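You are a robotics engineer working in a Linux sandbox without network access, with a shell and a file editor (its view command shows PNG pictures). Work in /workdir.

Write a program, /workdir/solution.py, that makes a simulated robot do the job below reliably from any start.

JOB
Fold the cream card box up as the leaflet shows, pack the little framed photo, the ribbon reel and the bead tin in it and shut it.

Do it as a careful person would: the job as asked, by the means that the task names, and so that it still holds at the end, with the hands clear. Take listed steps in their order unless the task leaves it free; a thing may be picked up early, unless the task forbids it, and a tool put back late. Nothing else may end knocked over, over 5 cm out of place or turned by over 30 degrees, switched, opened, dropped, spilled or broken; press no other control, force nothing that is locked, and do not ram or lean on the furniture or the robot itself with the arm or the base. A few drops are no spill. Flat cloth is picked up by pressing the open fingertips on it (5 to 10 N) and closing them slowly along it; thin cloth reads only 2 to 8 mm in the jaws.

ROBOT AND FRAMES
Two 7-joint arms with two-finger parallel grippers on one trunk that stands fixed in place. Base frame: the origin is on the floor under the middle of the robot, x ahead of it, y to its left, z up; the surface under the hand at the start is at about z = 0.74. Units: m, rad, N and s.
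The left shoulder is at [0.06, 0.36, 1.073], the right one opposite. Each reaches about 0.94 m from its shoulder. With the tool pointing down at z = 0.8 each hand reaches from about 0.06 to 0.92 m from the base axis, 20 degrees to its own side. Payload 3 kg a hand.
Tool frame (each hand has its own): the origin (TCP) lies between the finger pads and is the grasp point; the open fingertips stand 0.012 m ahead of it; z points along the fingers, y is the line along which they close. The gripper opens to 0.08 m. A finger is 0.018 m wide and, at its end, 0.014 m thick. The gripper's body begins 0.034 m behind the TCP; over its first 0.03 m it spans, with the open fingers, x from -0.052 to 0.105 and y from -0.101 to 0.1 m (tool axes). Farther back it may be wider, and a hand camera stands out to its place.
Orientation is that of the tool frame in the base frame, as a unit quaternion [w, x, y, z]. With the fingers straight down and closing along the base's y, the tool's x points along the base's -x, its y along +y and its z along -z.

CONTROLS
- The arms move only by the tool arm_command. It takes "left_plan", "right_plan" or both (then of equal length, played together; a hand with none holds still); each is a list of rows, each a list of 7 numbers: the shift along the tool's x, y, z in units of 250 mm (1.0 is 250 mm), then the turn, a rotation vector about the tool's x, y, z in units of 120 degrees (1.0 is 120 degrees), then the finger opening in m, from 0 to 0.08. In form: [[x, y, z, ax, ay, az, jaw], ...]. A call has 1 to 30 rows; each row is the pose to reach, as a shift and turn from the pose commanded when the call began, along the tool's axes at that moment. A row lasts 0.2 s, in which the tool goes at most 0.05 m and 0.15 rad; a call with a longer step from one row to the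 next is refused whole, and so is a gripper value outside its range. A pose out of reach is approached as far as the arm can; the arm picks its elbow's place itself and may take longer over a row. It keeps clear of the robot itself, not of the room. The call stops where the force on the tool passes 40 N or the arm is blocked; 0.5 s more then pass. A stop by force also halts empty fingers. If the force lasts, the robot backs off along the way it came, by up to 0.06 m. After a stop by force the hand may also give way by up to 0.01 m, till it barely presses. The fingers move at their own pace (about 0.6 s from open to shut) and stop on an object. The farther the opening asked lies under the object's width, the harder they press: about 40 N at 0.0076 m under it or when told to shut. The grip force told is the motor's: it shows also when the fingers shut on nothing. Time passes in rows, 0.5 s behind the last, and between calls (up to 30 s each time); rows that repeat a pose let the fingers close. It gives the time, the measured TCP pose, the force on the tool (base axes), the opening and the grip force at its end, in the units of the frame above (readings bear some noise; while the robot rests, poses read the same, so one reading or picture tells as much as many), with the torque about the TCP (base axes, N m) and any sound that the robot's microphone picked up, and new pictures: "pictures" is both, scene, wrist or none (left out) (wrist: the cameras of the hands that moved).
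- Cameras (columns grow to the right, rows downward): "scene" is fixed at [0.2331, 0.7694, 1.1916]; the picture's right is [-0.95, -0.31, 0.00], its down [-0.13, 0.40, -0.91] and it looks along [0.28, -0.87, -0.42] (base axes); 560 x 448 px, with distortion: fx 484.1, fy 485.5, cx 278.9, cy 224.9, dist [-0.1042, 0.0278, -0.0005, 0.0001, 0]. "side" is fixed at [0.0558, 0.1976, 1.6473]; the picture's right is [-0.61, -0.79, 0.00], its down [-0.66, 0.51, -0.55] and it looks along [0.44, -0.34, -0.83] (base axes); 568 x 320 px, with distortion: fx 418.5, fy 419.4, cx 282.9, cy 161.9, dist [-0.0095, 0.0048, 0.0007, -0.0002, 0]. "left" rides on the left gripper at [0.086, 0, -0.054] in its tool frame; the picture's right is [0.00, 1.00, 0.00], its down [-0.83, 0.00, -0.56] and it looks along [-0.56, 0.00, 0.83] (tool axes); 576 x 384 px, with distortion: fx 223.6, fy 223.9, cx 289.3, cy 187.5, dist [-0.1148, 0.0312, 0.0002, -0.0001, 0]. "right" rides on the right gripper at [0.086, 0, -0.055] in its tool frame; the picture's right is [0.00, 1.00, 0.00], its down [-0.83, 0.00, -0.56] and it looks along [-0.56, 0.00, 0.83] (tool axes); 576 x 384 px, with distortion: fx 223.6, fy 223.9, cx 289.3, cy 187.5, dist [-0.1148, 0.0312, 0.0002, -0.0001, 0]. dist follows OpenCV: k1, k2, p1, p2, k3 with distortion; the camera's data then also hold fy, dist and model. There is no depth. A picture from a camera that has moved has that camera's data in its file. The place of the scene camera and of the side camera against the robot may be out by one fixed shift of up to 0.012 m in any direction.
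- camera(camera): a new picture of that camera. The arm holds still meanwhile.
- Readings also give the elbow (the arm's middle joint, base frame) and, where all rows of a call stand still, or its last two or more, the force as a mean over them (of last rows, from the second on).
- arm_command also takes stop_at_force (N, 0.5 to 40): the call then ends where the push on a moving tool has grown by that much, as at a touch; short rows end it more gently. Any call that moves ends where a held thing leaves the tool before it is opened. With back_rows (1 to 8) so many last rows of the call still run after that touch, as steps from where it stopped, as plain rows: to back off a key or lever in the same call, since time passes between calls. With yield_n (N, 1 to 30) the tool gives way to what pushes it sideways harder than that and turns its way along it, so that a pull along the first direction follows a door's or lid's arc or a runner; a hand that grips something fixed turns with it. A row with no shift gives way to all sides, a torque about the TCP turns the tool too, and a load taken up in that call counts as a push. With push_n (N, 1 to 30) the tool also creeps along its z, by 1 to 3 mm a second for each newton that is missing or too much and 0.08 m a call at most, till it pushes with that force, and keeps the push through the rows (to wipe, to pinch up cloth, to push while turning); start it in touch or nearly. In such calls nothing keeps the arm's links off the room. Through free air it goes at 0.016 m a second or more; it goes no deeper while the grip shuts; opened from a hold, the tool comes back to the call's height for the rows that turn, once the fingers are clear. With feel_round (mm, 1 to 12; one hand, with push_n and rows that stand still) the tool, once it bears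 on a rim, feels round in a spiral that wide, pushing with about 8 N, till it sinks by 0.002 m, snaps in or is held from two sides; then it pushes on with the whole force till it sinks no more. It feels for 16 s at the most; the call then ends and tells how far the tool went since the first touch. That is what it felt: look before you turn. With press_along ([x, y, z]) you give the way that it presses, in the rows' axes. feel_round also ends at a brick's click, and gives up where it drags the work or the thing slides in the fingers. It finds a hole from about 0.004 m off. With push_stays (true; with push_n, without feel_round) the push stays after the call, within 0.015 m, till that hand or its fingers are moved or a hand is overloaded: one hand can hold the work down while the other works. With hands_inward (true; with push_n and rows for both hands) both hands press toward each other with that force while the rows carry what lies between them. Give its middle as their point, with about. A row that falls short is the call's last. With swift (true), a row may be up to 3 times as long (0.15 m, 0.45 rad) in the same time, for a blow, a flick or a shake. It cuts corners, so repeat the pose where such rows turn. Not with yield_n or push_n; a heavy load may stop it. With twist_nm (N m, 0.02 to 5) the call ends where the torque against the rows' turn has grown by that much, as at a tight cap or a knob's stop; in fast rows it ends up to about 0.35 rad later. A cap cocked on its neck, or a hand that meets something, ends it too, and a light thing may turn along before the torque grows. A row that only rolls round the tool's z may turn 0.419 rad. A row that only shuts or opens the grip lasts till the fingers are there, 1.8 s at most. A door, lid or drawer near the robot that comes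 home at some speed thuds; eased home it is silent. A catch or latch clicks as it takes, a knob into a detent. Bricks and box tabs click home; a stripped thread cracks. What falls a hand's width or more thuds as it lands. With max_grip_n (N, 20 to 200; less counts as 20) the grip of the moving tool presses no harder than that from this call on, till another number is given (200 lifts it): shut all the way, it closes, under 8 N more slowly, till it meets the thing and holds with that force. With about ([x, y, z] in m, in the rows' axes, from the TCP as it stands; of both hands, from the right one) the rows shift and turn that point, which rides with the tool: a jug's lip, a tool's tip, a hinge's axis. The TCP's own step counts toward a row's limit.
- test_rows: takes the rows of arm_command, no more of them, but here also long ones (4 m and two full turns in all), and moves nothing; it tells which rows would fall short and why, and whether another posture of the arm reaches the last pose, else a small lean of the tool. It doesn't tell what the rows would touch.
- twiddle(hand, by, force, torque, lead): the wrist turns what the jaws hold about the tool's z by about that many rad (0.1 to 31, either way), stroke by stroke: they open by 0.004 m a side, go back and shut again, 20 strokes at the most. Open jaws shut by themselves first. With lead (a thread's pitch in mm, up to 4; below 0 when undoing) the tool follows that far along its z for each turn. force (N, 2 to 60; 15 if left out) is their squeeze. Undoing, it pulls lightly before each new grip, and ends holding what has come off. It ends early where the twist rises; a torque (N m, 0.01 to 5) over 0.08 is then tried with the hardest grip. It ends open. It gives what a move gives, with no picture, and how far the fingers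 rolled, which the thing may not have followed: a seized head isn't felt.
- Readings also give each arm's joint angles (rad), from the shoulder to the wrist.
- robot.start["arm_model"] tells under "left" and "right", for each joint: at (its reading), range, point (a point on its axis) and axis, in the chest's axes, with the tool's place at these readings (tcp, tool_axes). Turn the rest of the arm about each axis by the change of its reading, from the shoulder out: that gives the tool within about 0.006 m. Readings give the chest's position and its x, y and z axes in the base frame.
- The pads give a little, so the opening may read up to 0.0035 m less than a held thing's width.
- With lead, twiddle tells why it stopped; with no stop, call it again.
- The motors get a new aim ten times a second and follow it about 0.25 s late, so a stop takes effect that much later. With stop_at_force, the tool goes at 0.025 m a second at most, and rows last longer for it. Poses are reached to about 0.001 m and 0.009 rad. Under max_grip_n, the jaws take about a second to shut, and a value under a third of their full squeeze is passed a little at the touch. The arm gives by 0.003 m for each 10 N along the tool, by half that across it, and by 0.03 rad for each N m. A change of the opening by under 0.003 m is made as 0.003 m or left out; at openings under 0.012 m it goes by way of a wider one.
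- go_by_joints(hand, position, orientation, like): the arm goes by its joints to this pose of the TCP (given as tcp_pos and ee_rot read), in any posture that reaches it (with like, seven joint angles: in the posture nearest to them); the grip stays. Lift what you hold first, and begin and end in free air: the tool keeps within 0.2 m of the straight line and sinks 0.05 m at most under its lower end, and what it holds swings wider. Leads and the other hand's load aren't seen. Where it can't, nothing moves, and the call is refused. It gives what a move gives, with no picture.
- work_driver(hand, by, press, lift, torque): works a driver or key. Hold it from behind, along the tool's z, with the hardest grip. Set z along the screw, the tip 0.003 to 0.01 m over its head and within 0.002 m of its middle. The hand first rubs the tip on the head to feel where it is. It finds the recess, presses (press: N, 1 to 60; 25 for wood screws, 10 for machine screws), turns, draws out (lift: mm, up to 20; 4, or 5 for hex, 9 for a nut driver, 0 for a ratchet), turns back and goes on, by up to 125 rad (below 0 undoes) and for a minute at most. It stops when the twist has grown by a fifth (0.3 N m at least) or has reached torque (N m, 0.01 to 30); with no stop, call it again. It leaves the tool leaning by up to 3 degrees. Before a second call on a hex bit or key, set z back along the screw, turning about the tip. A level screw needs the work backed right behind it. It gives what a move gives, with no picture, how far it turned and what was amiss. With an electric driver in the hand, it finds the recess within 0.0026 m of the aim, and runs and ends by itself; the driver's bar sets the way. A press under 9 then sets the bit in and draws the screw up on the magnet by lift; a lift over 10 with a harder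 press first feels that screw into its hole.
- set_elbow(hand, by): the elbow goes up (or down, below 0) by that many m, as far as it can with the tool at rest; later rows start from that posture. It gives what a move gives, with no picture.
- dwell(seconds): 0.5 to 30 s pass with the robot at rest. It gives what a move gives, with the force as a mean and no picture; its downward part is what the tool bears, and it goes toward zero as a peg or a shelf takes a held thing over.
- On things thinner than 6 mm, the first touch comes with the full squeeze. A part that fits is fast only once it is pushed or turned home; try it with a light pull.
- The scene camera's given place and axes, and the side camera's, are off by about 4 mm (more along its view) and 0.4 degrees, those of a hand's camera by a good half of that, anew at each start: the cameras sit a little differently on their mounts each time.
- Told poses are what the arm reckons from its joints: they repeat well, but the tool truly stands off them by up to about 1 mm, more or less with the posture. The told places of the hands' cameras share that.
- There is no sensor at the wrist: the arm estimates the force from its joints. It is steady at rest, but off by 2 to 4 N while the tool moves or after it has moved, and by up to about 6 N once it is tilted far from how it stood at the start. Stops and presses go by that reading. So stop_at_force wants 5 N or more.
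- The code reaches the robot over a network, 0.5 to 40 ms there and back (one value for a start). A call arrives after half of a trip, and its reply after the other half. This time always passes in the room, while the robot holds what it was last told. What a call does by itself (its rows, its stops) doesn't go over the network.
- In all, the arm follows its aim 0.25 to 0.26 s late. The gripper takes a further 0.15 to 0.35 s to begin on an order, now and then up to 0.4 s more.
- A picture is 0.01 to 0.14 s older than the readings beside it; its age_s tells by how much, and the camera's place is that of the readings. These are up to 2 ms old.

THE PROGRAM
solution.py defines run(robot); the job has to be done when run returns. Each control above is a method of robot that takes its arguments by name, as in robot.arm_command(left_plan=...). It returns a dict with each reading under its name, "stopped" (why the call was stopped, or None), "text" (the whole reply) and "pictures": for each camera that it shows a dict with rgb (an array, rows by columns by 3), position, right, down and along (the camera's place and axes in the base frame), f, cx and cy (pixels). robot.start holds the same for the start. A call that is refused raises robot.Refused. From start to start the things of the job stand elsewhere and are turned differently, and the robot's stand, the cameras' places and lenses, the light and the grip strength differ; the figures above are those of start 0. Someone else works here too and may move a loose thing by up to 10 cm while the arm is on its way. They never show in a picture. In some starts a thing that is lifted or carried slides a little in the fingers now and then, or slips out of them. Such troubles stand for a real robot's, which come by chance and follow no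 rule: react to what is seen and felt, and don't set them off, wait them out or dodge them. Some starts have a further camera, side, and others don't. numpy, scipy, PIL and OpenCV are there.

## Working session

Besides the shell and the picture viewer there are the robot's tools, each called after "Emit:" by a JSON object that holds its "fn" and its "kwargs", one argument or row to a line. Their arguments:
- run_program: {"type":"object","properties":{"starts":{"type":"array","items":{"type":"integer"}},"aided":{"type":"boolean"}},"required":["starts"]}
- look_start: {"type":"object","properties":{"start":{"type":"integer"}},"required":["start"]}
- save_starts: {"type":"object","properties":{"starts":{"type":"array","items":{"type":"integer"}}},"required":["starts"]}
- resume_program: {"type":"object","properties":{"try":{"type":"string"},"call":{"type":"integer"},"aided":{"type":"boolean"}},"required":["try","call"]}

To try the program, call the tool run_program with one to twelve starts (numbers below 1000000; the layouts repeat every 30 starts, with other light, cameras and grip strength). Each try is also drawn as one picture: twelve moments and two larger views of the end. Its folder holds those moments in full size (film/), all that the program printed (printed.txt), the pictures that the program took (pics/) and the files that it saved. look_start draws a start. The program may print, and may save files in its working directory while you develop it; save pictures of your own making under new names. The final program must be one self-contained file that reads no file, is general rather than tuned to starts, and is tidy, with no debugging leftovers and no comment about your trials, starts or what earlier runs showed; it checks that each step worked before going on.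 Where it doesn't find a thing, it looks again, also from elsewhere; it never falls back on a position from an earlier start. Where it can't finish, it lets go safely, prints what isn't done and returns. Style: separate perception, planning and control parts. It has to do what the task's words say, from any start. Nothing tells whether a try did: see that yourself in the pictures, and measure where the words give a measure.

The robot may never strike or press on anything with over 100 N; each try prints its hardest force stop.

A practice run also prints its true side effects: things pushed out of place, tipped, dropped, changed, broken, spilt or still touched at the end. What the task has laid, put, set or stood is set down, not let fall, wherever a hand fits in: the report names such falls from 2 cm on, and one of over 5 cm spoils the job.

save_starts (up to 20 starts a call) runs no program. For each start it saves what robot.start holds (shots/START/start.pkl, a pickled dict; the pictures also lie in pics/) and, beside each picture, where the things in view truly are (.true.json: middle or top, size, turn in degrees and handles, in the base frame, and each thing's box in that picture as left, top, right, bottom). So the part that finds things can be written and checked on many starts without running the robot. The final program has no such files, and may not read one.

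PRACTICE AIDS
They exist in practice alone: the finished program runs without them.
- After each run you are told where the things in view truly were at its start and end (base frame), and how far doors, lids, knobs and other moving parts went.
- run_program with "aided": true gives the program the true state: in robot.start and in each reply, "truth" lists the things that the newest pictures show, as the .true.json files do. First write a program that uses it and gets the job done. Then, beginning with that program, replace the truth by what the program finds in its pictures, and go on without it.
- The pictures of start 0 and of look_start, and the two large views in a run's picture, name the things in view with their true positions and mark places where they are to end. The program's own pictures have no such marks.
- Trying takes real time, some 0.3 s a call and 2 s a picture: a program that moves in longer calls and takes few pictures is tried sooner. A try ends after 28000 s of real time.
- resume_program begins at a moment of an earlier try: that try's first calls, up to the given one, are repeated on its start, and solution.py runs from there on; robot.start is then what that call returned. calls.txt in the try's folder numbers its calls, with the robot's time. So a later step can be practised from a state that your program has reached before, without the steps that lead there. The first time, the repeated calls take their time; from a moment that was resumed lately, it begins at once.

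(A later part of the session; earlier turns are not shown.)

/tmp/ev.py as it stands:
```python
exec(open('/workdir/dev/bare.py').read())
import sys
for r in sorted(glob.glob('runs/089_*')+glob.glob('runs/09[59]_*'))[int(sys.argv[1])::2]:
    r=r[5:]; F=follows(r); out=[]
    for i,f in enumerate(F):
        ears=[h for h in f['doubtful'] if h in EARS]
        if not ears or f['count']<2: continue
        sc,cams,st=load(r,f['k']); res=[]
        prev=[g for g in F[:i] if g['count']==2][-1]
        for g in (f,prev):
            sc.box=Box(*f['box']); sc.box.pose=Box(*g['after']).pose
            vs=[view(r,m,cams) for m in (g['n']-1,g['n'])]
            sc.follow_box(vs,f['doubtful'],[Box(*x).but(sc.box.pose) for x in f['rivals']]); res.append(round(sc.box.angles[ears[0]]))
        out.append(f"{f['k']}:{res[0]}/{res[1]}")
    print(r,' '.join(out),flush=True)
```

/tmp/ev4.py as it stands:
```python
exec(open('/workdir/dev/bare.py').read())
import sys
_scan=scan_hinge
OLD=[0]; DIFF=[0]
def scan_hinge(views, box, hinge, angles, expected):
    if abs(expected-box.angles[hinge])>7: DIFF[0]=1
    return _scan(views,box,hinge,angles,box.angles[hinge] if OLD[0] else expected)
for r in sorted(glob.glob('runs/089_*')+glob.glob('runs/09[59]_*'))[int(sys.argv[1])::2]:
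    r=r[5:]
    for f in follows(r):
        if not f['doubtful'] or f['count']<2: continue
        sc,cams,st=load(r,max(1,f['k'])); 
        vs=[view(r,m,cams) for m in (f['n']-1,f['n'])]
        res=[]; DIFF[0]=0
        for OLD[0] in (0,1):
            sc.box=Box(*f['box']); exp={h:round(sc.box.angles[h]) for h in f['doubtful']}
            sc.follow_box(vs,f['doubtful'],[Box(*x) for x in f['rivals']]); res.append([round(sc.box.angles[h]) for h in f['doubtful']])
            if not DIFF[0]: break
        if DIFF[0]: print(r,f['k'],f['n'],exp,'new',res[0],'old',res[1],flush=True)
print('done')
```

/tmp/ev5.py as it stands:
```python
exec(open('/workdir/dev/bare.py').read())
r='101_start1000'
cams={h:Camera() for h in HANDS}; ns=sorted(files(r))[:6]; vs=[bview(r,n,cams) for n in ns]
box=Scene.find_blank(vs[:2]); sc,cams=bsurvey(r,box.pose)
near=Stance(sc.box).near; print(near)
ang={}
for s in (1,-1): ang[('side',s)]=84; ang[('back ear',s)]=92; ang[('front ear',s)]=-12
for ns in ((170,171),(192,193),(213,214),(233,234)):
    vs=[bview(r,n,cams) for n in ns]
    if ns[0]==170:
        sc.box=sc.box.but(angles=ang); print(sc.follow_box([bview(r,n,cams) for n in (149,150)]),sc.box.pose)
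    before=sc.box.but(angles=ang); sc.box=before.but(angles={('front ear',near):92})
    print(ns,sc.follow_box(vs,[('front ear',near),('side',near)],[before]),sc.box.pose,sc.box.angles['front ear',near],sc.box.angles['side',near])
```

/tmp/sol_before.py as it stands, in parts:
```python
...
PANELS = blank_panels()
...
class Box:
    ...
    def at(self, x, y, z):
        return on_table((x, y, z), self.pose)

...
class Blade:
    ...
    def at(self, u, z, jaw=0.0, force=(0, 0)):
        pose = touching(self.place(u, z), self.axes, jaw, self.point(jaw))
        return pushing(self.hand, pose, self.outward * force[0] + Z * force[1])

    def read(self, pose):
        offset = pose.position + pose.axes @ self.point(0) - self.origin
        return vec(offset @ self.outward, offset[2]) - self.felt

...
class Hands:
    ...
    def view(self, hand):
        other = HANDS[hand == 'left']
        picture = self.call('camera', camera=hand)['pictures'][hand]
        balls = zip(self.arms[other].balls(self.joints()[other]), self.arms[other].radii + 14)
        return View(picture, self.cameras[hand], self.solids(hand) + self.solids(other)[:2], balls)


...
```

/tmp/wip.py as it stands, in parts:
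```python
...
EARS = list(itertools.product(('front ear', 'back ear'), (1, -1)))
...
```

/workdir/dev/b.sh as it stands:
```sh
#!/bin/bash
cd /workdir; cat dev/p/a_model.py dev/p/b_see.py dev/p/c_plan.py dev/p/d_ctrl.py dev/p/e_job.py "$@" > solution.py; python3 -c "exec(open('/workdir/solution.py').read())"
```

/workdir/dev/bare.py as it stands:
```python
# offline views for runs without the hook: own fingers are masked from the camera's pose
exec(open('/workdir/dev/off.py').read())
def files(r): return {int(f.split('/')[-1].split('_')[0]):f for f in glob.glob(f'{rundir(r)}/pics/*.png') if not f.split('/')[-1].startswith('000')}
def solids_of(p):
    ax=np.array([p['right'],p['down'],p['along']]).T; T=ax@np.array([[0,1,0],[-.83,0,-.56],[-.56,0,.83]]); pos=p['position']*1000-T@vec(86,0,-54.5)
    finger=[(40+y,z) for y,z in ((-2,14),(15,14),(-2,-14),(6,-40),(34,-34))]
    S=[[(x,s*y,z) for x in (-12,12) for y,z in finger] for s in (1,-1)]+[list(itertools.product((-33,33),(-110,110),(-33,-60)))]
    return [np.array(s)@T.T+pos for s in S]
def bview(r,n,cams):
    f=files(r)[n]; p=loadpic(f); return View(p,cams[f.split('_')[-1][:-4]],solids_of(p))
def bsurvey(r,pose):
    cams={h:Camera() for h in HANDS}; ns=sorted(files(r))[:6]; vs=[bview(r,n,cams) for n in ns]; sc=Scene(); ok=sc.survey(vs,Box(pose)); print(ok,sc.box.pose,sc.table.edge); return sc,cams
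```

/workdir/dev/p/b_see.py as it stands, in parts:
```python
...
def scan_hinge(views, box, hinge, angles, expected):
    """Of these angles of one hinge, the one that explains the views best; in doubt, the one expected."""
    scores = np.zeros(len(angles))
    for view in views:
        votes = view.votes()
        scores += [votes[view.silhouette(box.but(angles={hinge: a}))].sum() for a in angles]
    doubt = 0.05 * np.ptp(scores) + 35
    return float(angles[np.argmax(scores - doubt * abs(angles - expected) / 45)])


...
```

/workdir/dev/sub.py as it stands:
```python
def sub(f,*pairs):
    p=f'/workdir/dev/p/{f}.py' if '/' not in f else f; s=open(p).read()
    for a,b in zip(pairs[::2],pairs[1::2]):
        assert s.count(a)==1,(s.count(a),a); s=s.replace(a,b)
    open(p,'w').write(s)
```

```bash
cd /workdir; pkill -f ev4.py; python3 - <<'EOF'
exec(open('/workdir/dev/sub.py').read())
sub('b_see','''    """Of these angles of one hinge, the one that explains the views best; in doubt, the one expected."""
''','''    """Of these angles of one hinge, the one that explains the views best; in doubt, the one expected.

    An ear is too small to be told from glare from afar, so only the nearest view counts for it."""
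    if hinge in EARS:
        views = [min(views, key=lambda view: np.linalg.norm(view.position - box.at(*PANELS[hinge].hinge)))]
''')
EOF
python3 /tmp/ev5.py; (timeout 500 python3 /tmp/ev.py 0 > /tmp/ev_0.txt 2>&1 &) ; timeout 520 python3 /tmp/ev.py 1 > /tmp/ev_1.txt 2>&1; sleep 20; cat /tmp/ev_?.txt
```

```text
True [599.3  47.9 193.8] 384.0
1
True [508.9  58.6 181.4]
(170, 171) True [509.1  58.5 181.3] 92.0 82.77904287894279
(192, 193) True [508.4  58.1 181.2] 92.0 82.32150592707931
(213, 214) True [508.5  57.8 181.2] 92.0 82.15327106332849
(233, 234) True [508.3  58.2 181.3] 92.0 81.49270940330163
089_start37 3:92/-11 4:92/-13 5:88/-12 6:90/-13
089_start42 3:92/-10 4:92/-9 5:90/-10 6:92/-10
089_start45 3:92/-13 4:92/-12 5:90/-13 6:90/-12
089_start50 3:92/-9 4:92/-11 5:91/-10 6:91/-12
089_start54 3:92/-11 4:92/-9 5:90/-12 6:91/-11
095_start60 3:92/-10 4:92/-12 5:93/-11 6:92/-12
095_start62 3:92/-11 4:92/-11 5:90/-11 6:89/-12
095_start64 3:92/-11 4:92/-11 5:89/-12 6:89/-12
095_start68 3:92/-7 4:92/-10 5:90/-10 6:92/-10
095_start70 3:92/-12 4:92/-12 5:90/-14 6:91/-13
095_start76 3:92/-9 4:92/-9 5:92/-10 6:93/-10
099_start101 3:92/-12 4:92/-10 5:90/-12 6:91/-11
099_start79 3:92/-12 4:92/-10 5:91/-11 6:90/-10
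099_start83 3:92/92 4:92/-12 5:92/92 6:93/-12
099_start86 3:92/92 4:92/-10 5:92/92 6:92/-10
099_start88 3:92/-12 4:92/-11 5:93/-13 6:93/-12
099_start95 3:92/-11 4:92/-10 5:91/-14 6:92/-12
089_start41 3:92/-11 4:92/-12 5:92/-12 6:90/-12
089_start43 3:92/3 4:92/-10 5:92/8 6:91/-11
089_start48 3:92/-12 4:92/-12 5:91/-13 6:92/-13
089_start51 3:92/-10 4:92/-11 5:90/-12 6:90/-12
089_start59 3:92/-12 4:92/-12 5:92/-13 6:93/-13
095_start61 3:92/-11 4:92/-9 5:91/-11 6:90/-10
095_start63 3:92/-13 4:92/-11 5:91/-14 6:91/-12
095_start66 3:92/-12 4:92/-10 5:90/-13 6:90/-12
095_start69 3:92/-12 4:92/-9 5:90/-13 6:91/-12
095_start74 3:92/-8 4:92/-10 5:90/-10 6:91/-11 6:90/91
095_start77 3:92/-12 4:92/-8 5:90/-12 6:90/-10
099_start107 3:92/-12 4:92/-12 5:91/-14 6:92/-13
099_start82 3:92/-10 4:92/-12 5:90/-15 6:93/-12
099_start85 3:92/92 4:92/-10 5:92/92 6:92/-11
099_start87 3:92/-11 4:92/-12 5:90/-11 6:90/-12
099_start94 3:92/-12 4:92/-12 5:89/-12 6:90/-12
099_start99 3:92/-12 4:92/-11 5:91/-12 6:93/-12
```

```bash
cd /workdir; sh dev/b.sh; cp solution.py dev/final_v2.py; diff dev/final_v1.py solution.py
```

```text
95a96
> EARS = list(itertools.product(('front ear', 'back ear'), (1, -1)))
384,385c385,390
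< def scan_hinge(views, box, hinge, angles):
<     """Of these angles of one hinge, the one that explains the views best; in doubt, the one expected."""
---
> def scan_hinge(views, box, hinge, angles, expected):
>     """Of these angles of one hinge, the one that explains the views best; in doubt, the one expected.
> 
>     An ear is too small to be told from glare from afar, so only the nearest view counts for it."""
>     if hinge in EARS:
>         views = [min(views, key=lambda view: np.linalg.norm(view.position - box.at(*PANELS[hinge].hinge)))]
391c396
<     return float(angles[np.argmax(scores - doubt * abs(angles - box.angles[hinge]) / 45)])
---
>     return float(angles[np.argmax(scores - doubt * abs(angles - expected) / 45)])
518c523
<             box = box.but(angles={hinge: scan_hinge(views, box, hinge, np.arange(0, 131, 4))})
---
>             box = box.but(angles={hinge: scan_hinge(views, box, hinge, np.arange(0, 131, 4), self.box.angles[hinge])})
1448c1453
<             self.expect({('side', side): 87}, {('front ear', 1): 92, ('front ear', -1): 92})
---
>             self.expect({('side', side): 87}, dict.fromkeys(EARS, 92))
```

Emit:
{"fn": "run_program", "kwargs": {
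  "starts": [2011,2012,2015,2016,2018,2019,2020,2022,2025,2026,2028,2029]
}}

```text
start 2011: the program ran to its end; ended at 940 s after 461 calls; force stops 1, the hardest at 40 N; side effects: none; picture: runs/102_start2011/film.png
truly, at the start (base frame, m): cream card box middle [0.676, 0.089, 0.741], turned 173.0 degrees; little framed photo middle [0.755, 0.33, 0.748], turned -103.0 degrees; cream card box inside top [0.676, 0.087, 0.743], turned 173.0 degrees; ribbon reel middle [0.642, 0.355, 0.749], turned -68.0 degrees; bead tin middle [0.669, -0.274, 0.749], turned -80.0 degrees; cream card box right lid wing middle [0.553, -0.093, 0.741], turned to 0.0 degrees (shut 90.0, open 0.0); cream card box lid flap middle [0.641, -0.192, 0.741], turned to 0.0 degrees (shut 90.0, open 0.0); cream card box lid middle [0.652, -0.103, 0.741], turned to 0.0 degrees (shut 90.0, open 0.0); cream card box right back ear middle [0.556, 0.004, 0.741], turned to 0.0 degrees (shut 90.0, open 0.0); cream card box back wall middle [0.664, -0.01, 0.741], turned to -0.0 degrees (shut 90.0, open 0.0); cream card box right front ear middle [0.58, 0.203, 0.741], turned to -0.0 degrees (shut 90.0, open 0.0); cream card box left lid wing middle [0.75, -0.118, 0.741], turned to 0.0 degrees (shut 90.0, open 0.0); cream card box right side middle [0.568, 0.102, 0.741], turned to 0.0 degrees (shut 90.0, open 0.0); cream card box inner wall middle [0.695, 0.238, 0.741], turned to 0.0 degrees (shut 90.0, open 0.0); cream card box wall top middle [0.692, 0.213, 0.741], turned to -0.0 degrees (shut 90.0, open 0.0); cream card box front wall middle [0.688, 0.187, 0.741], turned to -0.0 degrees (shut 90.0, open 0.0)
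truly, at the end (base frame, m): cream card box middle [0.584, 0.025, 0.741], turned 180.0 degrees; little framed photo middle [0.616, 0.043, 0.751], turned -180.0 degrees; cream card box inside top [0.584, 0.024, 0.743], turned 180.0 degrees; ribbon reel middle [0.559, -0.009, 0.752], turned -101.0 degrees; bead tin middle [0.548, 0.053, 0.752], turned -90.0 degrees; cream card box wall top middle [0.584, 0.099, 0.787], turned to 88.1 degrees (shut 90.0, open 0.0); cream card box front wall middle [0.584, 0.102, 0.764], turned to 89.3 degrees (shut 90.0, open 0.0); cream card box inner wall middle [0.584, 0.095, 0.765], turned to 91.0 degrees (shut 90.0, open 0.0); cream card box lid flap middle [0.584, 0.09, 0.765], turned to 85.7 degrees (shut 90.0, open 0.0); cream card box right front ear middle [0.526, 0.099, 0.764], turned to 89.6 degrees (shut 90.0, open 0.0); cream card box left front ear middle [0.642, 0.099, 0.764], turned to 89.6 degrees (shut 90.0, open 0.0); cream card box back wall middle [0.583, -0.052, 0.764], turned to 87.3 degrees (shut 90.0, open 0.0); cream card box right back ear middle [0.522, -0.048, 0.764], turned to 89.4 degrees (shut 90.0, open 0.0); cream card box left back ear middle [0.645, -0.048, 0.764], turned to 89.4 degrees (shut 90.0, open 0.0); cream card box lid middle [0.584, 0.018, 0.785], turned to 93.9 degrees (shut 90.0, open 0.0); cream card box right lid wing middle [0.502, 0.021, 0.768], turned to 92.7 degrees (shut 90.0, open 0.0)
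truly, parts that move: cream card box right lid wing turns from 90 (shut) to 0 (open) degrees: 0 at the start, 0 to 156.5 on the way, 92.7 at the end; cream card box lid flap turns from 90 (shut) to 0 (open) degrees: 0 at the start, 0 to 100.2 on the way, 85.7 at the end; cream card box lid turns from 90 (shut) to 0 (open) degrees: 0 at the start, -0.6 to 93.9 on the way, 93.9 at the end; cream card box right back ear turns from 90 (shut) to 0 (open) degrees: 0 at the start, -25.5 to 155.4 on the way, 89.4 at the end; cream card box back wall turns from 90 (shut) to 0 (open) degrees: -0 at the start, -0 to 90.6 on the way, 87.3 at the end; cream card box right front ear turns from 90 (shut) to 0 (open) degrees: -0 at the start, -25.5 to 153.5 on the way, 89.6 at the end; cream card box left lid wing turns from 90 (shut) to 0 (open) degrees: 0 at the start, 0 to 156.9 on the way, 92.9 at the end; cream card box right side turns from 90 (shut) to 0 (open) degrees: 0 at the start, 0 to 145.2 on the way, 89.4 at the end
Looking for the box: the arms would touch each other or the wall.
The box is folded, packed and shut.

start 2012: the program ran to its end; ended at 922 s after 444 calls; force stops 0; side effects: none; picture: runs/102_start2012/film.png
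truly, at the start (base frame, m): cream card box middle [0.609, -0.003, 0.741], turned 153.0 degrees; little framed photo middle [0.708, 0.221, 0.748], turned -86.0 degrees; cream card box inside top [0.608, -0.004, 0.743], turned 153.0 degrees; ribbon reel middle [0.562, 0.256, 0.749], turned -70.0 degrees; bead tin middle [0.599, -0.403, 0.749], turned -76.0 degrees; cream card box inner wall middle [0.678, 0.131, 0.741], turned to 0.0 degrees (shut 90.0, open 0.0); cream card box right front ear middle [0.559, 0.138, 0.741], turned to -0.0 degrees (shut 90.0, open 0.0); cream card box lid flap middle [0.479, -0.254, 0.741], turned to 0.0 degrees (shut 90.0, open 0.0); cream card box lid middle [0.52, -0.174, 0.741], turned to -0.0 degrees (shut 90.0, open 0.0); cream card box wall top middle [0.667, 0.108, 0.741], turned to -0.0 degrees (shut 90.0, open 0.0); cream card box right lid wing middle [0.431, -0.131, 0.741], turned to 0.0 degrees (shut 90.0, open 0.0); cream card box front wall middle [0.655, 0.085, 0.741], turned to -0.0 degrees (shut 90.0, open 0.0); cream card box left lid wing middle [0.607, -0.223, 0.741], turned to 0.0 degrees (shut 90.0, open 0.0); cream card box back wall middle [0.563, -0.091, 0.741], turned to -0.0 degrees (shut 90.0, open 0.0); cream card box right back ear middle [0.467, -0.04, 0.741], turned to 0.0 degrees (shut 90.0, open 0.0); cream card box right side middle [0.512, 0.047, 0.741], turned to 0.0 degrees (shut 90.0, open 0.0)
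truly, at the end (base frame, m): cream card box middle [0.548, 0.004, 0.741], turned 180.0 degrees; little framed photo middle [0.581, 0.02, 0.751], turned 179.0 degrees; cream card box inside top [0.548, 0.002, 0.743], turned 180.0 degrees; ribbon reel middle [0.523, -0.031, 0.752], turned -96.0 degrees; bead tin middle [0.512, 0.031, 0.752], turned -91.0 degrees; cream card box wall top middle [0.549, 0.077, 0.787], turned to 89.1 degrees (shut 90.0, open 0.0); cream card box front wall middle [0.549, 0.08, 0.764], turned to 89.3 degrees (shut 90.0, open 0.0); cream card box inner wall middle [0.549, 0.073, 0.764], turned to 90.0 degrees (shut 90.0, open 0.0); cream card box lid flap middle [0.549, 0.069, 0.766], turned to 85.7 degrees (shut 90.0, open 0.0); cream card box left front ear middle [0.607, 0.077, 0.764], turned to 89.6 degrees (shut 90.0, open 0.0); cream card box right front ear middle [0.49, 0.077, 0.764], turned to 89.6 degrees (shut 90.0, open 0.0); cream card box back wall middle [0.548, -0.074, 0.764], turned to 87.3 degrees (shut 90.0, open 0.0); cream card box left back ear middle [0.609, -0.07, 0.764], turned to 89.4 degrees (shut 90.0, open 0.0); cream card box right back ear middle [0.487, -0.07, 0.764], turned to 89.3 degrees (shut 90.0, open 0.0); cream card box lid middle [0.548, -0.003, 0.785], turned to 93.8 degrees (shut 90.0, open 0.0); cream card box left lid wing middle [0.629, -0.001, 0.768], turned to 92.9 degrees (shut 90.0, open 0.0)
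truly, parts that move: cream card box inner wall turns from 90 (shut) to 0 (open) degrees: 0 at the start, 0 to 100.5 on the way, 90 at the end; cream card box right front ear turns from 90 (shut) to 0 (open) degrees: -0 at the start, -26.4 to 153.2 on the way, 89.6 at the end; cream card box lid flap turns from 90 (shut) to 0 (open) degrees: 0 at the start, 0 to 102.1 on the way, 85.7 at the end; cream card box lid turns from 90 (shut) to 0 (open) degrees: -0 at the start, -0.7 to 93.8 on the way, 93.8 at the end; cream card box wall top turns from 90 (shut) to 0 (open) degrees: -0 at the start, -0.3 to 97.7 on the way, 89.1 at the end; cream card box right lid wing turns from 90 (shut) to 0 (open) degrees: 0 at the start, 0 to 157.8 on the way, 93.2 at the end; cream card box front wall turns from 90 (shut) to 0 (open) degrees: -0 at the start, -0.1 to 90.7 on the way, 89.3 at the end; cream card box left lid wing turns from 90 (shut) to 0 (open) degrees: 0 at the start, 0 to 157.1 on the way, 92.9 at the end
The box is folded, packed and shut.

start 2015: the program ran to its end; ended at 899 s after 438 calls; force stops 0; side effects: none; picture: runs/102_start2015/film.png
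truly, at the start (base frame, m): cream card box middle [0.512, -0.013, 0.741], turned -177.0 degrees; little framed photo middle [0.645, 0.23, 0.748], turned -70.0 degrees; cream card box inside top [0.512, -0.014, 0.743], turned -177.0 degrees; ribbon reel middle [0.509, 0.235, 0.749], turned -103.0 degrees; bead tin middle [0.553, -0.364, 0.749], turned -85.0 degrees; cream card box back wall middle [0.517, -0.112, 0.741], turned to -0.0 degrees (shut 90.0, open 0.0); cream card box lid middle [0.521, -0.206, 0.741], turned to 0.0 degrees (shut 90.0, open 0.0); cream card box inner wall middle [0.504, 0.138, 0.741], turned to 0.0 degrees (shut 90.0, open 0.0); cream card box right back ear middle [0.408, -0.116, 0.741], turned to 0.0 degrees (shut 90.0, open 0.0); cream card box right lid wing middle [0.422, -0.213, 0.741], turned to 0.0 degrees (shut 90.0, open 0.0); cream card box left back ear middle [0.625, -0.106, 0.741], turned to 0.0 degrees (shut 90.0, open 0.0); cream card box left lid wing middle [0.62, -0.204, 0.741], turned to 0.0 degrees (shut 90.0, open 0.0); cream card box wall top middle [0.506, 0.112, 0.741], turned to -0.0 degrees (shut 90.0, open 0.0); cream card box lid flap middle [0.525, -0.295, 0.741], turned to 0.0 degrees (shut 90.0, open 0.0); cream card box front wall middle [0.507, 0.087, 0.741], turned to -0.0 degrees (shut 90.0, open 0.0); cream card box right side middle [0.403, -0.018, 0.741], turned to 0.0 degrees (shut 90.0, open 0.0)
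truly, at the end (base frame, m): cream card box middle [0.499, -0.007, 0.741], turned -176.0 degrees; little framed photo middle [0.527, 0.009, 0.751], turned -176.0 degrees; cream card box inside top [0.499, -0.009, 0.743], turned -176.0 degrees; ribbon reel middle [0.477, -0.045, 0.752], turned -127.0 degrees; bead tin middle [0.461, 0.018, 0.752], turned -86.0 degrees; cream card box wall top middle [0.494, 0.066, 0.787], turned to 89.1 degrees (shut 90.0, open 0.0); cream card box front wall middle [0.493, 0.069, 0.764], turned to 89.3 degrees (shut 90.0, open 0.0); cream card box inner wall middle [0.494, 0.062, 0.764], turned to 90.0 degrees (shut 90.0, open 0.0); cream card box lid flap middle [0.494, 0.058, 0.765], turned to 85.6 degrees (shut 90.0, open 0.0); cream card box right front ear middle [0.436, 0.062, 0.764], turned to 89.6 degrees (shut 90.0, open 0.0); cream card box left front ear middle [0.552, 0.07, 0.764], turned to 89.6 degrees (shut 90.0, open 0.0); cream card box back wall middle [0.504, -0.085, 0.764], turned to 87.3 degrees (shut 90.0, open 0.0); cream card box right back ear middle [0.442, -0.085, 0.764], turned to 89.4 degrees (shut 90.0, open 0.0); cream card box left back ear middle [0.565, -0.076, 0.764], turned to 89.4 degrees (shut 90.0, open 0.0); cream card box lid middle [0.499, -0.014, 0.785], turned to 94.0 degrees (shut 90.0, open 0.0); cream card box right lid wing middle [0.418, -0.017, 0.768], turned to 93.5 degrees (shut 90.0, open 0.0)
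truly, parts that move: cream card box back wall turns from 90 (shut) to 0 (open) degrees: -0 at the start, -0 to 90.6 on the way, 87.3 at the end; cream card box lid turns from 90 (shut) to 0 (open) degrees: 0 at the start, -0.6 to 94 on the way, 94 at the end; cream card box inner wall turns from 90 (shut) to 0 (open) degrees: 0 at the start, 0 to 104.1 on the way, 90 at the end; cream card box right back ear turns from 90 (shut) to 0 (open) degrees: 0 at the start, -27.8 to 154.8 on the way, 89.4 at the end; cream card box right lid wing turns from 90 (shut) to 0 (open) degrees: 0 at the start, 0 to 158.2 on the way, 93.5 at the end; cream card box left back ear turns from 90 (shut) to 0 (open) degrees: 0 at the start, -27 to 157.7 on the way, 89.4 at the end; cream card box left lid wing turns from 90 (shut) to 0 (open) degrees: 0 at the start, 0 to 158.7 on the way, 93.8 at the end; cream card box wall top turns from 90 (shut) to 0 (open) degrees: -0 at the start, -0.4 to 98.1 on the way, 89.1 at the end
The box is folded, packed and shut.

start 2016: the program ran to its end; ended at 953 s after 471 calls; force stops 0; side effects: none; picture: runs/102_start2016/film.png
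truly, at the start (base frame, m): cream card box middle [0.535, -0.015, 0.741], turned 177.0 degrees; little framed photo middle [0.599, 0.239, 0.748], turned -127.0 degrees; cream card box inside top [0.535, -0.016, 0.743], turned 177.0 degrees; ribbon reel middle [0.501, 0.258, 0.749], turned -103.0 degrees; bead tin middle [0.53, -0.399, 0.749], turned -87.0 degrees; cream card box left lid wing middle [0.623, -0.216, 0.741], turned to 0.0 degrees (shut 90.0, open 0.0); cream card box lid middle [0.525, -0.208, 0.741], turned to 0.0 degrees (shut 90.0, open 0.0); cream card box lid flap middle [0.52, -0.297, 0.741], turned to 0.0 degrees (shut 90.0, open 0.0); cream card box left back ear middle [0.639, -0.119, 0.741], turned to 0.0 degrees (shut 90.0, open 0.0); cream card box back wall middle [0.53, -0.114, 0.741], turned to -0.0 degrees (shut 90.0, open 0.0); cream card box right lid wing middle [0.425, -0.205, 0.741], turned to 0.0 degrees (shut 90.0, open 0.0); cream card box inner wall middle [0.544, 0.136, 0.741], turned to 0.0 degrees (shut 90.0, open 0.0); cream card box wall top middle [0.542, 0.11, 0.741], turned to -0.0 degrees (shut 90.0, open 0.0); cream card box left side middle [0.644, -0.021, 0.741], turned to 0.0 degrees (shut 90.0, open 0.0); cream card box front wall middle [0.541, 0.084, 0.741], turned to -0.0 degrees (shut 90.0, open 0.0); cream card box right back ear middle [0.421, -0.107, 0.741], turned to 0.0 degrees (shut 90.0, open 0.0)
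truly, at the end (base frame, m): cream card box middle [0.512, 0.004, 0.741], turned -179.0 degrees; little framed photo middle [0.542, 0.021, 0.751], turned -179.0 degrees; cream card box inside top [0.513, 0.002, 0.743], turned -179.0 degrees; ribbon reel middle [0.488, -0.032, 0.752], turned -136.0 degrees; bead tin middle [0.475, 0.03, 0.752], turned -89.0 degrees; cream card box wall top middle [0.512, 0.077, 0.787], turned to 88.8 degrees (shut 90.0, open 0.0); cream card box front wall middle [0.512, 0.08, 0.764], turned to 89.3 degrees (shut 90.0, open 0.0); cream card box inner wall middle [0.512, 0.073, 0.764], turned to 90.3 degrees (shut 90.0, open 0.0); cream card box lid flap middle [0.512, 0.069, 0.762], turned to 84.5 degrees (shut 90.0, open 0.0); cream card box right front ear middle [0.454, 0.076, 0.764], turned to 89.6 degrees (shut 90.0, open 0.0); cream card box left front ear middle [0.57, 0.078, 0.764], turned to 89.6 degrees (shut 90.0, open 0.0); cream card box back wall middle [0.513, -0.074, 0.764], turned to 87.4 degrees (shut 90.0, open 0.0); cream card box right back ear middle [0.452, -0.071, 0.764], turned to 89.4 degrees (shut 90.0, open 0.0); cream card box left back ear middle [0.574, -0.069, 0.764], turned to 89.4 degrees (shut 90.0, open 0.0); cream card box lid middle [0.513, -0.004, 0.783], turned to 95.1 degrees (shut 90.0, open 0.0); cream card box right side middle [0.426, 0.003, 0.764], turned to 89.8 degrees (shut 90.0, open 0.0)
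truly, parts that move: cream card box left lid wing turns from 90 (shut) to 0 (open) degrees: 0 at the start, 0 to 159.5 on the way, 94.1 at the end; cream card box lid turns from 90 (shut) to 0 (open) degrees: 0 at the start, -0.7 to 95.1 on the way, 95.1 at the end; cream card box lid flap turns from 90 (shut) to 0 (open) degrees: 0 at the start, 0 to 102.6 on the way, 84.5 at the end; cream card box left back ear turns from 90 (shut) to 0 (open) degrees: 0 at the start, -26.6 to 155.1 on the way, 89.4 at the end; cream card box back wall turns from 90 (shut) to 0 (open) degrees: -0 at the start, -0.1 to 90.6 on the way, 87.4 at the end; cream card box right lid wing turns from 90 (shut) to 0 (open) degrees: 0 at the start, 0 to 157.2 on the way, 92.9 at the end; cream card box inner wall turns from 90 (shut) to 0 (open) degrees: 0 at the start, 0 to 100.1 on the way, 90.3 at the end; cream card box wall top turns from 90 (shut) to 0 (open) degrees: -0 at the start, -0.2 to 97.9 on the way, 88.8 at the end
The box is folded, packed and shut.

start 2018: the program ran to its end; ended at 1009 s after 514 calls; force stops 0; side effects: none; picture: runs/102_start2018/film.png
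truly, at the start (base frame, m): cream card box middle [0.543, 0.101, 0.741], turned 168.0 degrees; little framed photo middle [0.593, 0.353, 0.748], turned -87.0 degrees; cream card box inside top [0.543, 0.099, 0.743], turned 168.0 degrees; ribbon reel middle [0.447, 0.344, 0.749], turned -88.0 degrees; bead tin middle [0.542, -0.287, 0.749], turned -97.0 degrees; cream card box right front ear middle [0.457, 0.223, 0.741], turned to -0.0 degrees (shut 90.0, open 0.0); cream card box inner wall middle [0.574, 0.249, 0.741], turned to 0.0 degrees (shut 90.0, open 0.0); cream card box wall top middle [0.569, 0.224, 0.741], turned to -0.0 degrees (shut 90.0, open 0.0); cream card box front wall middle [0.563, 0.198, 0.741], turned to -0.0 degrees (shut 90.0, open 0.0); cream card box right lid wing middle [0.407, -0.071, 0.741], turned to 0.0 degrees (shut 90.0, open 0.0); cream card box right side middle [0.436, 0.123, 0.741], turned to 0.0 degrees (shut 90.0, open 0.0); cream card box right back ear middle [0.417, 0.026, 0.741], turned to 0.0 degrees (shut 90.0, open 0.0); cream card box lid middle [0.504, -0.088, 0.741], turned to 0.0 degrees (shut 90.0, open 0.0); cream card box back wall middle [0.523, 0.004, 0.741], turned to -0.0 degrees (shut 90.0, open 0.0); cream card box lid flap middle [0.486, -0.176, 0.741], turned to 0.0 degrees (shut 90.0, open 0.0); cream card box left lid wing middle [0.601, -0.111, 0.741], turned to 0.0 degrees (shut 90.0, open 0.0)
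truly, at the end (base frame, m): cream card box middle [0.44, 0.14, 0.741], turned 179.0 degrees; little framed photo middle [0.47, 0.156, 0.751], turned 179.0 degrees; ribbon reel middle [0.415, 0.107, 0.752], turned -120.0 degrees; bead tin middle [0.403, 0.168, 0.752], turned -92.0 degrees; cream card box wall top middle [0.441, 0.214, 0.787], turned to 84.5 degrees (shut 90.0, open 0.0); cream card box front wall middle [0.441, 0.217, 0.764], turned to 89.4 degrees (shut 90.0, open 0.0); cream card box inner wall middle [0.441, 0.21, 0.765], turned to 94.5 degrees (shut 90.0, open 0.0); cream card box lid flap middle [0.441, 0.205, 0.763], turned to 84.8 degrees (shut 90.0, open 0.0); cream card box left front ear middle [0.5, 0.212, 0.764], turned to 89.6 degrees (shut 90.0, open 0.0); cream card box right front ear middle [0.383, 0.215, 0.764], turned to 89.6 degrees (shut 90.0, open 0.0); cream card box back wall middle [0.438, 0.063, 0.764], turned to 87.4 degrees (shut 90.0, open 0.0); cream card box right back ear middle [0.377, 0.068, 0.764], turned to 89.5 degrees (shut 90.0, open 0.0); cream card box left back ear middle [0.5, 0.066, 0.764], turned to 89.5 degrees (shut 90.0, open 0.0); cream card box lid middle [0.44, 0.133, 0.784], turned to 94.8 degrees (shut 90.0, open 0.0); cream card box left lid wing middle [0.521, 0.134, 0.767], turned to 94.4 degrees (shut 90.0, open 0.0); cream card box left side middle [0.527, 0.138, 0.764], turned to 89.5 degrees (shut 90.0, open 0.0)
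truly, parts that move: cream card box right front ear turns from 90 (shut) to 0 (open) degrees: -0 at the start, -26.7 to 155.9 on the way, 89.6 at the end; cream card box inner wall turns from 90 (shut) to 0 (open) degrees: 0 at the start, 0 to 122.2 on the way, 94.5 at the end; cream card box wall top turns from 90 (shut) to 0 (open) degrees: -0 at the start, -0.2 to 90.2 on the way, 84.5 at the end; cream card box front wall turns from 90 (shut) to 0 (open) degrees: -0 at the start, -0.1 to 90.7 on the way, 89.4 at the end; cream card box right lid wing turns from 90 (shut) to 0 (open) degrees: 0 at the start, 0 to 158.1 on the way, 93.4 at the end; cream card box right side turns from 90 (shut) to 0 (open) degrees: 0 at the start, 0 to 145.6 on the way, 89.5 at the end; cream card box right back ear turns from 90 (shut) to 0 (open) degrees: 0 at the start, -26.6 to 153.7 on the way, 89.5 at the end; cream card box lid turns from 90 (shut) to 0 (open) degrees: 0 at the start, -0.8 to 94.8 on the way, 94.8 at the end
Trying to pack the bead tin: the fingers do not get down beside the bead tin.
The box is folded, packed and shut.

start 2019: the program ran to its end; ended at 930 s after 463 calls; force stops 0; side effects: none; picture: runs/102_start2019/film.png
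truly, at the start (base frame, m): cream card box middle [0.62, 0.024, 0.741], turned 179.0 degrees; little framed photo middle [0.667, 0.307, 0.748], turned -75.0 degrees; cream card box inside top [0.62, 0.023, 0.743], turned 179.0 degrees; ribbon reel middle [0.53, 0.287, 0.749], turned -102.0 degrees; bead tin middle [0.608, -0.348, 0.749], turned -75.0 degrees; cream card box lid middle [0.616, -0.169, 0.741], turned to 0.0 degrees (shut 90.0, open 0.0); cream card box right lid wing middle [0.516, -0.17, 0.741], turned to 0.0 degrees (shut 90.0, open 0.0); cream card box lid flap middle [0.614, -0.258, 0.741], turned to 0.0 degrees (shut 90.0, open 0.0); cream card box back wall middle [0.618, -0.075, 0.741], turned to -0.0 degrees (shut 90.0, open 0.0); cream card box right back ear middle [0.509, -0.072, 0.741], turned to 0.0 degrees (shut 90.0, open 0.0); cream card box left lid wing middle [0.715, -0.174, 0.741], turned to 0.0 degrees (shut 90.0, open 0.0); cream card box right front ear middle [0.513, 0.128, 0.741], turned to -0.0 degrees (shut 90.0, open 0.0); cream card box left back ear middle [0.726, -0.077, 0.741], turned to 0.0 degrees (shut 90.0, open 0.0); cream card box inner wall middle [0.623, 0.175, 0.741], turned to 0.0 degrees (shut 90.0, open 0.0); cream card box wall top middle [0.622, 0.149, 0.741], turned to -0.0 degrees (shut 90.0, open 0.0); cream card box front wall middle [0.622, 0.124, 0.741], turned to -0.0 degrees (shut 90.0, open 0.0)
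truly, at the end (base frame, m): cream card box middle [0.507, 0.046, 0.741], turned 180.0 degrees; cream card box inside top [0.507, 0.044, 0.743], turned 180.0 degrees; ribbon reel middle [0.483, 0.009, 0.752], turned -133.0 degrees; bead tin middle [0.471, 0.072, 0.752], turned -91.0 degrees; cream card box wall top middle [0.507, 0.119, 0.787], turned to 88.7 degrees (shut 90.0, open 0.0); cream card box front wall middle [0.507, 0.123, 0.764], turned to 89.4 degrees (shut 90.0, open 0.0); cream card box inner wall middle [0.507, 0.116, 0.765], turned to 90.5 degrees (shut 90.0, open 0.0); cream card box lid flap middle [0.507, 0.111, 0.762], turned to 84.5 degrees (shut 90.0, open 0.0); cream card box right front ear middle [0.449, 0.12, 0.764], turned to 89.6 degrees (shut 90.0, open 0.0); cream card box back wall middle [0.506, -0.032, 0.764], turned to 87.4 degrees (shut 90.0, open 0.0); cream card box left back ear middle [0.568, -0.028, 0.764], turned to 89.4 degrees (shut 90.0, open 0.0); cream card box right back ear middle [0.445, -0.027, 0.764], turned to 89.4 degrees (shut 90.0, open 0.0); cream card box lid middle [0.507, 0.039, 0.783], turned to 95.0 degrees (shut 90.0, open 0.0); cream card box right lid wing middle [0.426, 0.042, 0.766], turned to 93.2 degrees (shut 90.0, open 0.0); cream card box right side middle [0.42, 0.046, 0.764], turned to 89.6 degrees (shut 90.0, open 0.0); cream card box left lid wing middle [0.588, 0.04, 0.766], turned to 93.4 degrees (shut 90.0, open 0.0)
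truly, parts that move: cream card box lid turns from 90 (shut) to 0 (open) degrees: 0 at the start, -0.7 to 95 on the way, 95 at the end; cream card box right lid wing turns from 90 (shut) to 0 (open) degrees: 0 at the start, 0 to 158.1 on the way, 93.2 at the end; cream card box lid flap turns from 90 (shut) to 0 (open) degrees: 0 at the start, 0 to 99.1 on the way, 84.5 at the end; cream card box back wall turns from 90 (shut) to 0 (open) degrees: -0 at the start, -0 to 90.6 on the way, 87.4 at the end; cream card box right back ear turns from 90 (shut) to 0 (open) degrees: 0 at the start, -27.9 to 155.2 on the way, 89.4 at the end; cream card box left lid wing turns from 90 (shut) to 0 (open) degrees: 0 at the start, 0 to 158.4 on the way, 93.4 at the end; cream card box right front ear turns from 90 (shut) to 0 (open) degrees: -0 at the start, -27.9 to 157.6 on the way, 89.6 at the end; cream card box left back ear turns from 90 (shut) to 0 (open) degrees: 0 at the start, -27.8 to 155.6 on the way, 89.4 at the end
The box is folded, packed and shut.

start 2020: the program ran to its end; ended at 895 s after 427 calls; force stops 0; side effects: none; picture: runs/102_start2020/film.png
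truly, at the start (base frame, m): cream card box middle [0.6, 0.048, 0.741], turned -166.0 degrees; little framed photo middle [0.678, 0.303, 0.748], turned -98.0 degrees; cream card box inside top [0.6, 0.046, 0.743], turned -166.0 degrees; ribbon reel middle [0.523, 0.307, 0.749], turned -113.0 degrees; bead tin middle [0.595, -0.333, 0.749], turned -113.0 degrees; cream card box inner wall middle [0.564, 0.194, 0.741], turned to 0.0 degrees (shut 90.0, open 0.0); cream card box right front ear middle [0.47, 0.121, 0.741], turned to -0.0 degrees (shut 90.0, open 0.0); cream card box wall top middle [0.57, 0.169, 0.741], turned to -0.0 degrees (shut 90.0, open 0.0); cream card box right lid wing middle [0.549, -0.166, 0.741], turned to 0.0 degrees (shut 90.0, open 0.0); cream card box front wall middle [0.576, 0.144, 0.741], turned to -0.0 degrees (shut 90.0, open 0.0); cream card box lid flap middle [0.666, -0.227, 0.741], turned to 0.0 degrees (shut 90.0, open 0.0); cream card box lid middle [0.645, -0.14, 0.741], turned to 0.0 degrees (shut 90.0, open 0.0); cream card box right back ear middle [0.517, -0.074, 0.741], turned to 0.0 degrees (shut 90.0, open 0.0); cream card box back wall middle [0.623, -0.049, 0.741], turned to -0.0 degrees (shut 90.0, open 0.0); cream card box left front ear middle [0.682, 0.172, 0.741], turned to -0.0 degrees (shut 90.0, open 0.0); cream card box left lid wing middle [0.742, -0.12, 0.741], turned to 0.0 degrees (shut 90.0, open 0.0)
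truly, at the end (base frame, m): cream card box middle [0.496, 0.062, 0.741], turned -178.0 degrees; little framed photo middle [0.529, 0.081, 0.751], turned -178.0 degrees; cream card box inside top [0.496, 0.061, 0.743], turned -178.0 degrees; ribbon reel middle [0.472, 0.026, 0.752], turned -142.0 degrees; bead tin middle [0.459, 0.089, 0.752], turned -88.0 degrees; cream card box wall top middle [0.494, 0.136, 0.787], turned to 88.1 degrees (shut 90.0, open 0.0); cream card box front wall middle [0.493, 0.139, 0.764], turned to 89.3 degrees (shut 90.0, open 0.0); cream card box inner wall middle [0.494, 0.132, 0.765], turned to 91.0 degrees (shut 90.0, open 0.0); cream card box lid flap middle [0.494, 0.128, 0.765], turned to 85.6 degrees (shut 90.0, open 0.0); cream card box left front ear middle [0.552, 0.138, 0.764], turned to 89.6 degrees (shut 90.0, open 0.0); cream card box right front ear middle [0.435, 0.134, 0.764], turned to 89.6 degrees (shut 90.0, open 0.0); cream card box back wall middle [0.498, -0.015, 0.764], turned to 87.3 degrees (shut 90.0, open 0.0); cream card box left back ear middle [0.56, -0.009, 0.764], turned to 89.4 degrees (shut 90.0, open 0.0); cream card box right back ear middle [0.437, -0.013, 0.764], turned to 89.4 degrees (shut 90.0, open 0.0); cream card box lid middle [0.496, 0.055, 0.785], turned to 94.0 degrees (shut 90.0, open 0.0); cream card box left lid wing middle [0.577, 0.06, 0.768], turned to 93.7 degrees (shut 90.0, open 0.0)
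truly, parts that move: cream card box inner wall turns from 90 (shut) to 0 (open) degrees: 0 at the start, 0 to 100.1 on the way, 91 at the end; cream card box right front ear turns from 90 (shut) to 0 (open) degrees: -0 at the start, -27.7 to 157.3 on the way, 89.6 at the end; cream card box wall top turns from 90 (shut) to 0 (open) degrees: -0 at the start, -0.3 to 97.6 on the way, 88.1 at the end; cream card box right lid wing turns from 90 (shut) to 0 (open) degrees: 0 at the start, 0 to 159.4 on the way, 94.3 at the end; cream card box front wall turns from 90 (shut) to 0 (open) degrees: -0 at the start, -0.1 to 90.7 on the way, 89.3 at the end; cream card box lid flap turns from 90 (shut) to 0 (open) degrees: 0 at the start, 0 to 98.2 on the way, 85.6 at the end; cream card box lid turns from 90 (shut) to 0 (open) degrees: 0 at the start, -0.7 to 94 on the way, 94 at the end; cream card box right back ear turns from 90 (shut) to 0 (open) degrees: 0 at the start, -27.7 to 156.1 on the way, 89.4 at the end
The box is folded, packed and shut.

start 2022: the program ran to its end; ended at 968 s after 467 calls; force stops 0; side effects: none; picture: runs/102_start2022/film.png
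truly, at the start (base frame, m): cream card box middle [0.61, 0.067, 0.741], turned -158.0 degrees; little framed photo middle [0.718, 0.311, 0.748], turned -87.0 degrees; cream card box inside top [0.611, 0.065, 0.743], turned -158.0 degrees; ribbon reel middle [0.566, 0.34, 0.749], turned -103.0 degrees; bead tin middle [0.649, -0.274, 0.749], turned -71.0 degrees; cream card box lid flap middle [0.718, -0.195, 0.741], turned to 0.0 degrees (shut 90.0, open 0.0); cream card box right lid wing middle [0.593, -0.153, 0.741], turned to 0.0 degrees (shut 90.0, open 0.0); cream card box lid middle [0.684, -0.112, 0.741], turned to 0.0 degrees (shut 90.0, open 0.0); cream card box left lid wing middle [0.776, -0.077, 0.741], turned to 0.0 degrees (shut 90.0, open 0.0); cream card box back wall middle [0.648, -0.025, 0.741], turned to -0.0 degrees (shut 90.0, open 0.0); cream card box right back ear middle [0.547, -0.066, 0.741], turned to 0.0 degrees (shut 90.0, open 0.0); cream card box left back ear middle [0.748, 0.017, 0.741], turned to 0.0 degrees (shut 90.0, open 0.0); cardboard base middle [0.577, -0.413, 0.745], turned 77.0 degrees; cream card box inner wall middle [0.553, 0.206, 0.741], turned to 0.0 degrees (shut 90.0, open 0.0); cream card box wall top middle [0.562, 0.182, 0.741], turned to -0.0 degrees (shut 90.0, open 0.0); cream card box left front ear middle [0.672, 0.202, 0.741], turned to -0.0 degrees (shut 90.0, open 0.0)
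truly, at the end (base frame, m): cream card box middle [0.545, 0.06, 0.741], turned -180.0 degrees; little framed photo middle [0.578, 0.077, 0.751], turned 179.0 degrees; cream card box inside top [0.545, 0.058, 0.743], turned -180.0 degrees; ribbon reel middle [0.521, 0.024, 0.752], turned -133.0 degrees; bead tin middle [0.509, 0.088, 0.752], turned -90.0 degrees; cream card box wall top middle [0.545, 0.133, 0.787], turned to 88.7 degrees (shut 90.0, open 0.0); cream card box front wall middle [0.545, 0.137, 0.764], turned to 89.3 degrees (shut 90.0, open 0.0); cream card box inner wall middle [0.545, 0.13, 0.765], turned to 90.4 degrees (shut 90.0, open 0.0); cream card box lid flap middle [0.545, 0.125, 0.765], turned to 85.7 degrees (shut 90.0, open 0.0); cream card box left front ear middle [0.603, 0.133, 0.764], turned to 89.6 degrees (shut 90.0, open 0.0); cream card box right front ear middle [0.487, 0.133, 0.764], turned to 89.6 degrees (shut 90.0, open 0.0); cream card box back wall middle [0.546, -0.018, 0.764], turned to 87.3 degrees (shut 90.0, open 0.0); cream card box left back ear middle [0.607, -0.013, 0.764], turned to 89.4 degrees (shut 90.0, open 0.0); cream card box right back ear middle [0.484, -0.014, 0.764], turned to 89.5 degrees (shut 90.0, open 0.0); cream card box lid middle [0.545, 0.053, 0.785], turned to 93.9 degrees (shut 90.0, open 0.0); cream card box right lid wing middle [0.465, 0.055, 0.768], turned to 94.2 degrees (shut 90.0, open 0.0)
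truly, parts that move: cream card box lid flap turns from 90 (shut) to 0 (open) degrees: 0 at the start, 0 to 101.7 on the way, 85.7 at the end; cream card box right lid wing turns from 90 (shut) to 0 (open) degrees: 0 at the start, 0 to 159.1 on the way, 94.2 at the end; cream card box lid turns from 90 (shut) to 0 (open) degrees: 0 at the start, -0.7 to 93.9 on the way, 93.9 at the end; cream card box left lid wing turns from 90 (shut) to 0 (open) degrees: 0 at the start, 0 to 158.3 on the way, 93.7 at the end; cream card box back wall turns from 90 (shut) to 0 (open) degrees: -0 at the start, -0 to 90.7 on the way, 87.3 at the end; cream card box right back ear turns from 90 (shut) to 0 (open) degrees: 0 at the start, -25.3 to 160.2 on the way, 89.5 at the end; cream card box left back ear turns from 90 (shut) to 0 (open) degrees: 0 at the start, -24.2 to 154.1 on the way, 89.4 at the end; cream card box inner wall turns from 90 (shut) to 0 (open) degrees: 0 at the start, 0 to 103.6 on the way, 90.4 at the end
Trying to roll and lock the front wall: the inner wall did not come upright.
The box is folded, packed and shut.

start 2025: the program ran to its end; ended at 903 s after 447 calls; force stops 0; side effects: none; picture: runs/102_start2025/film.png
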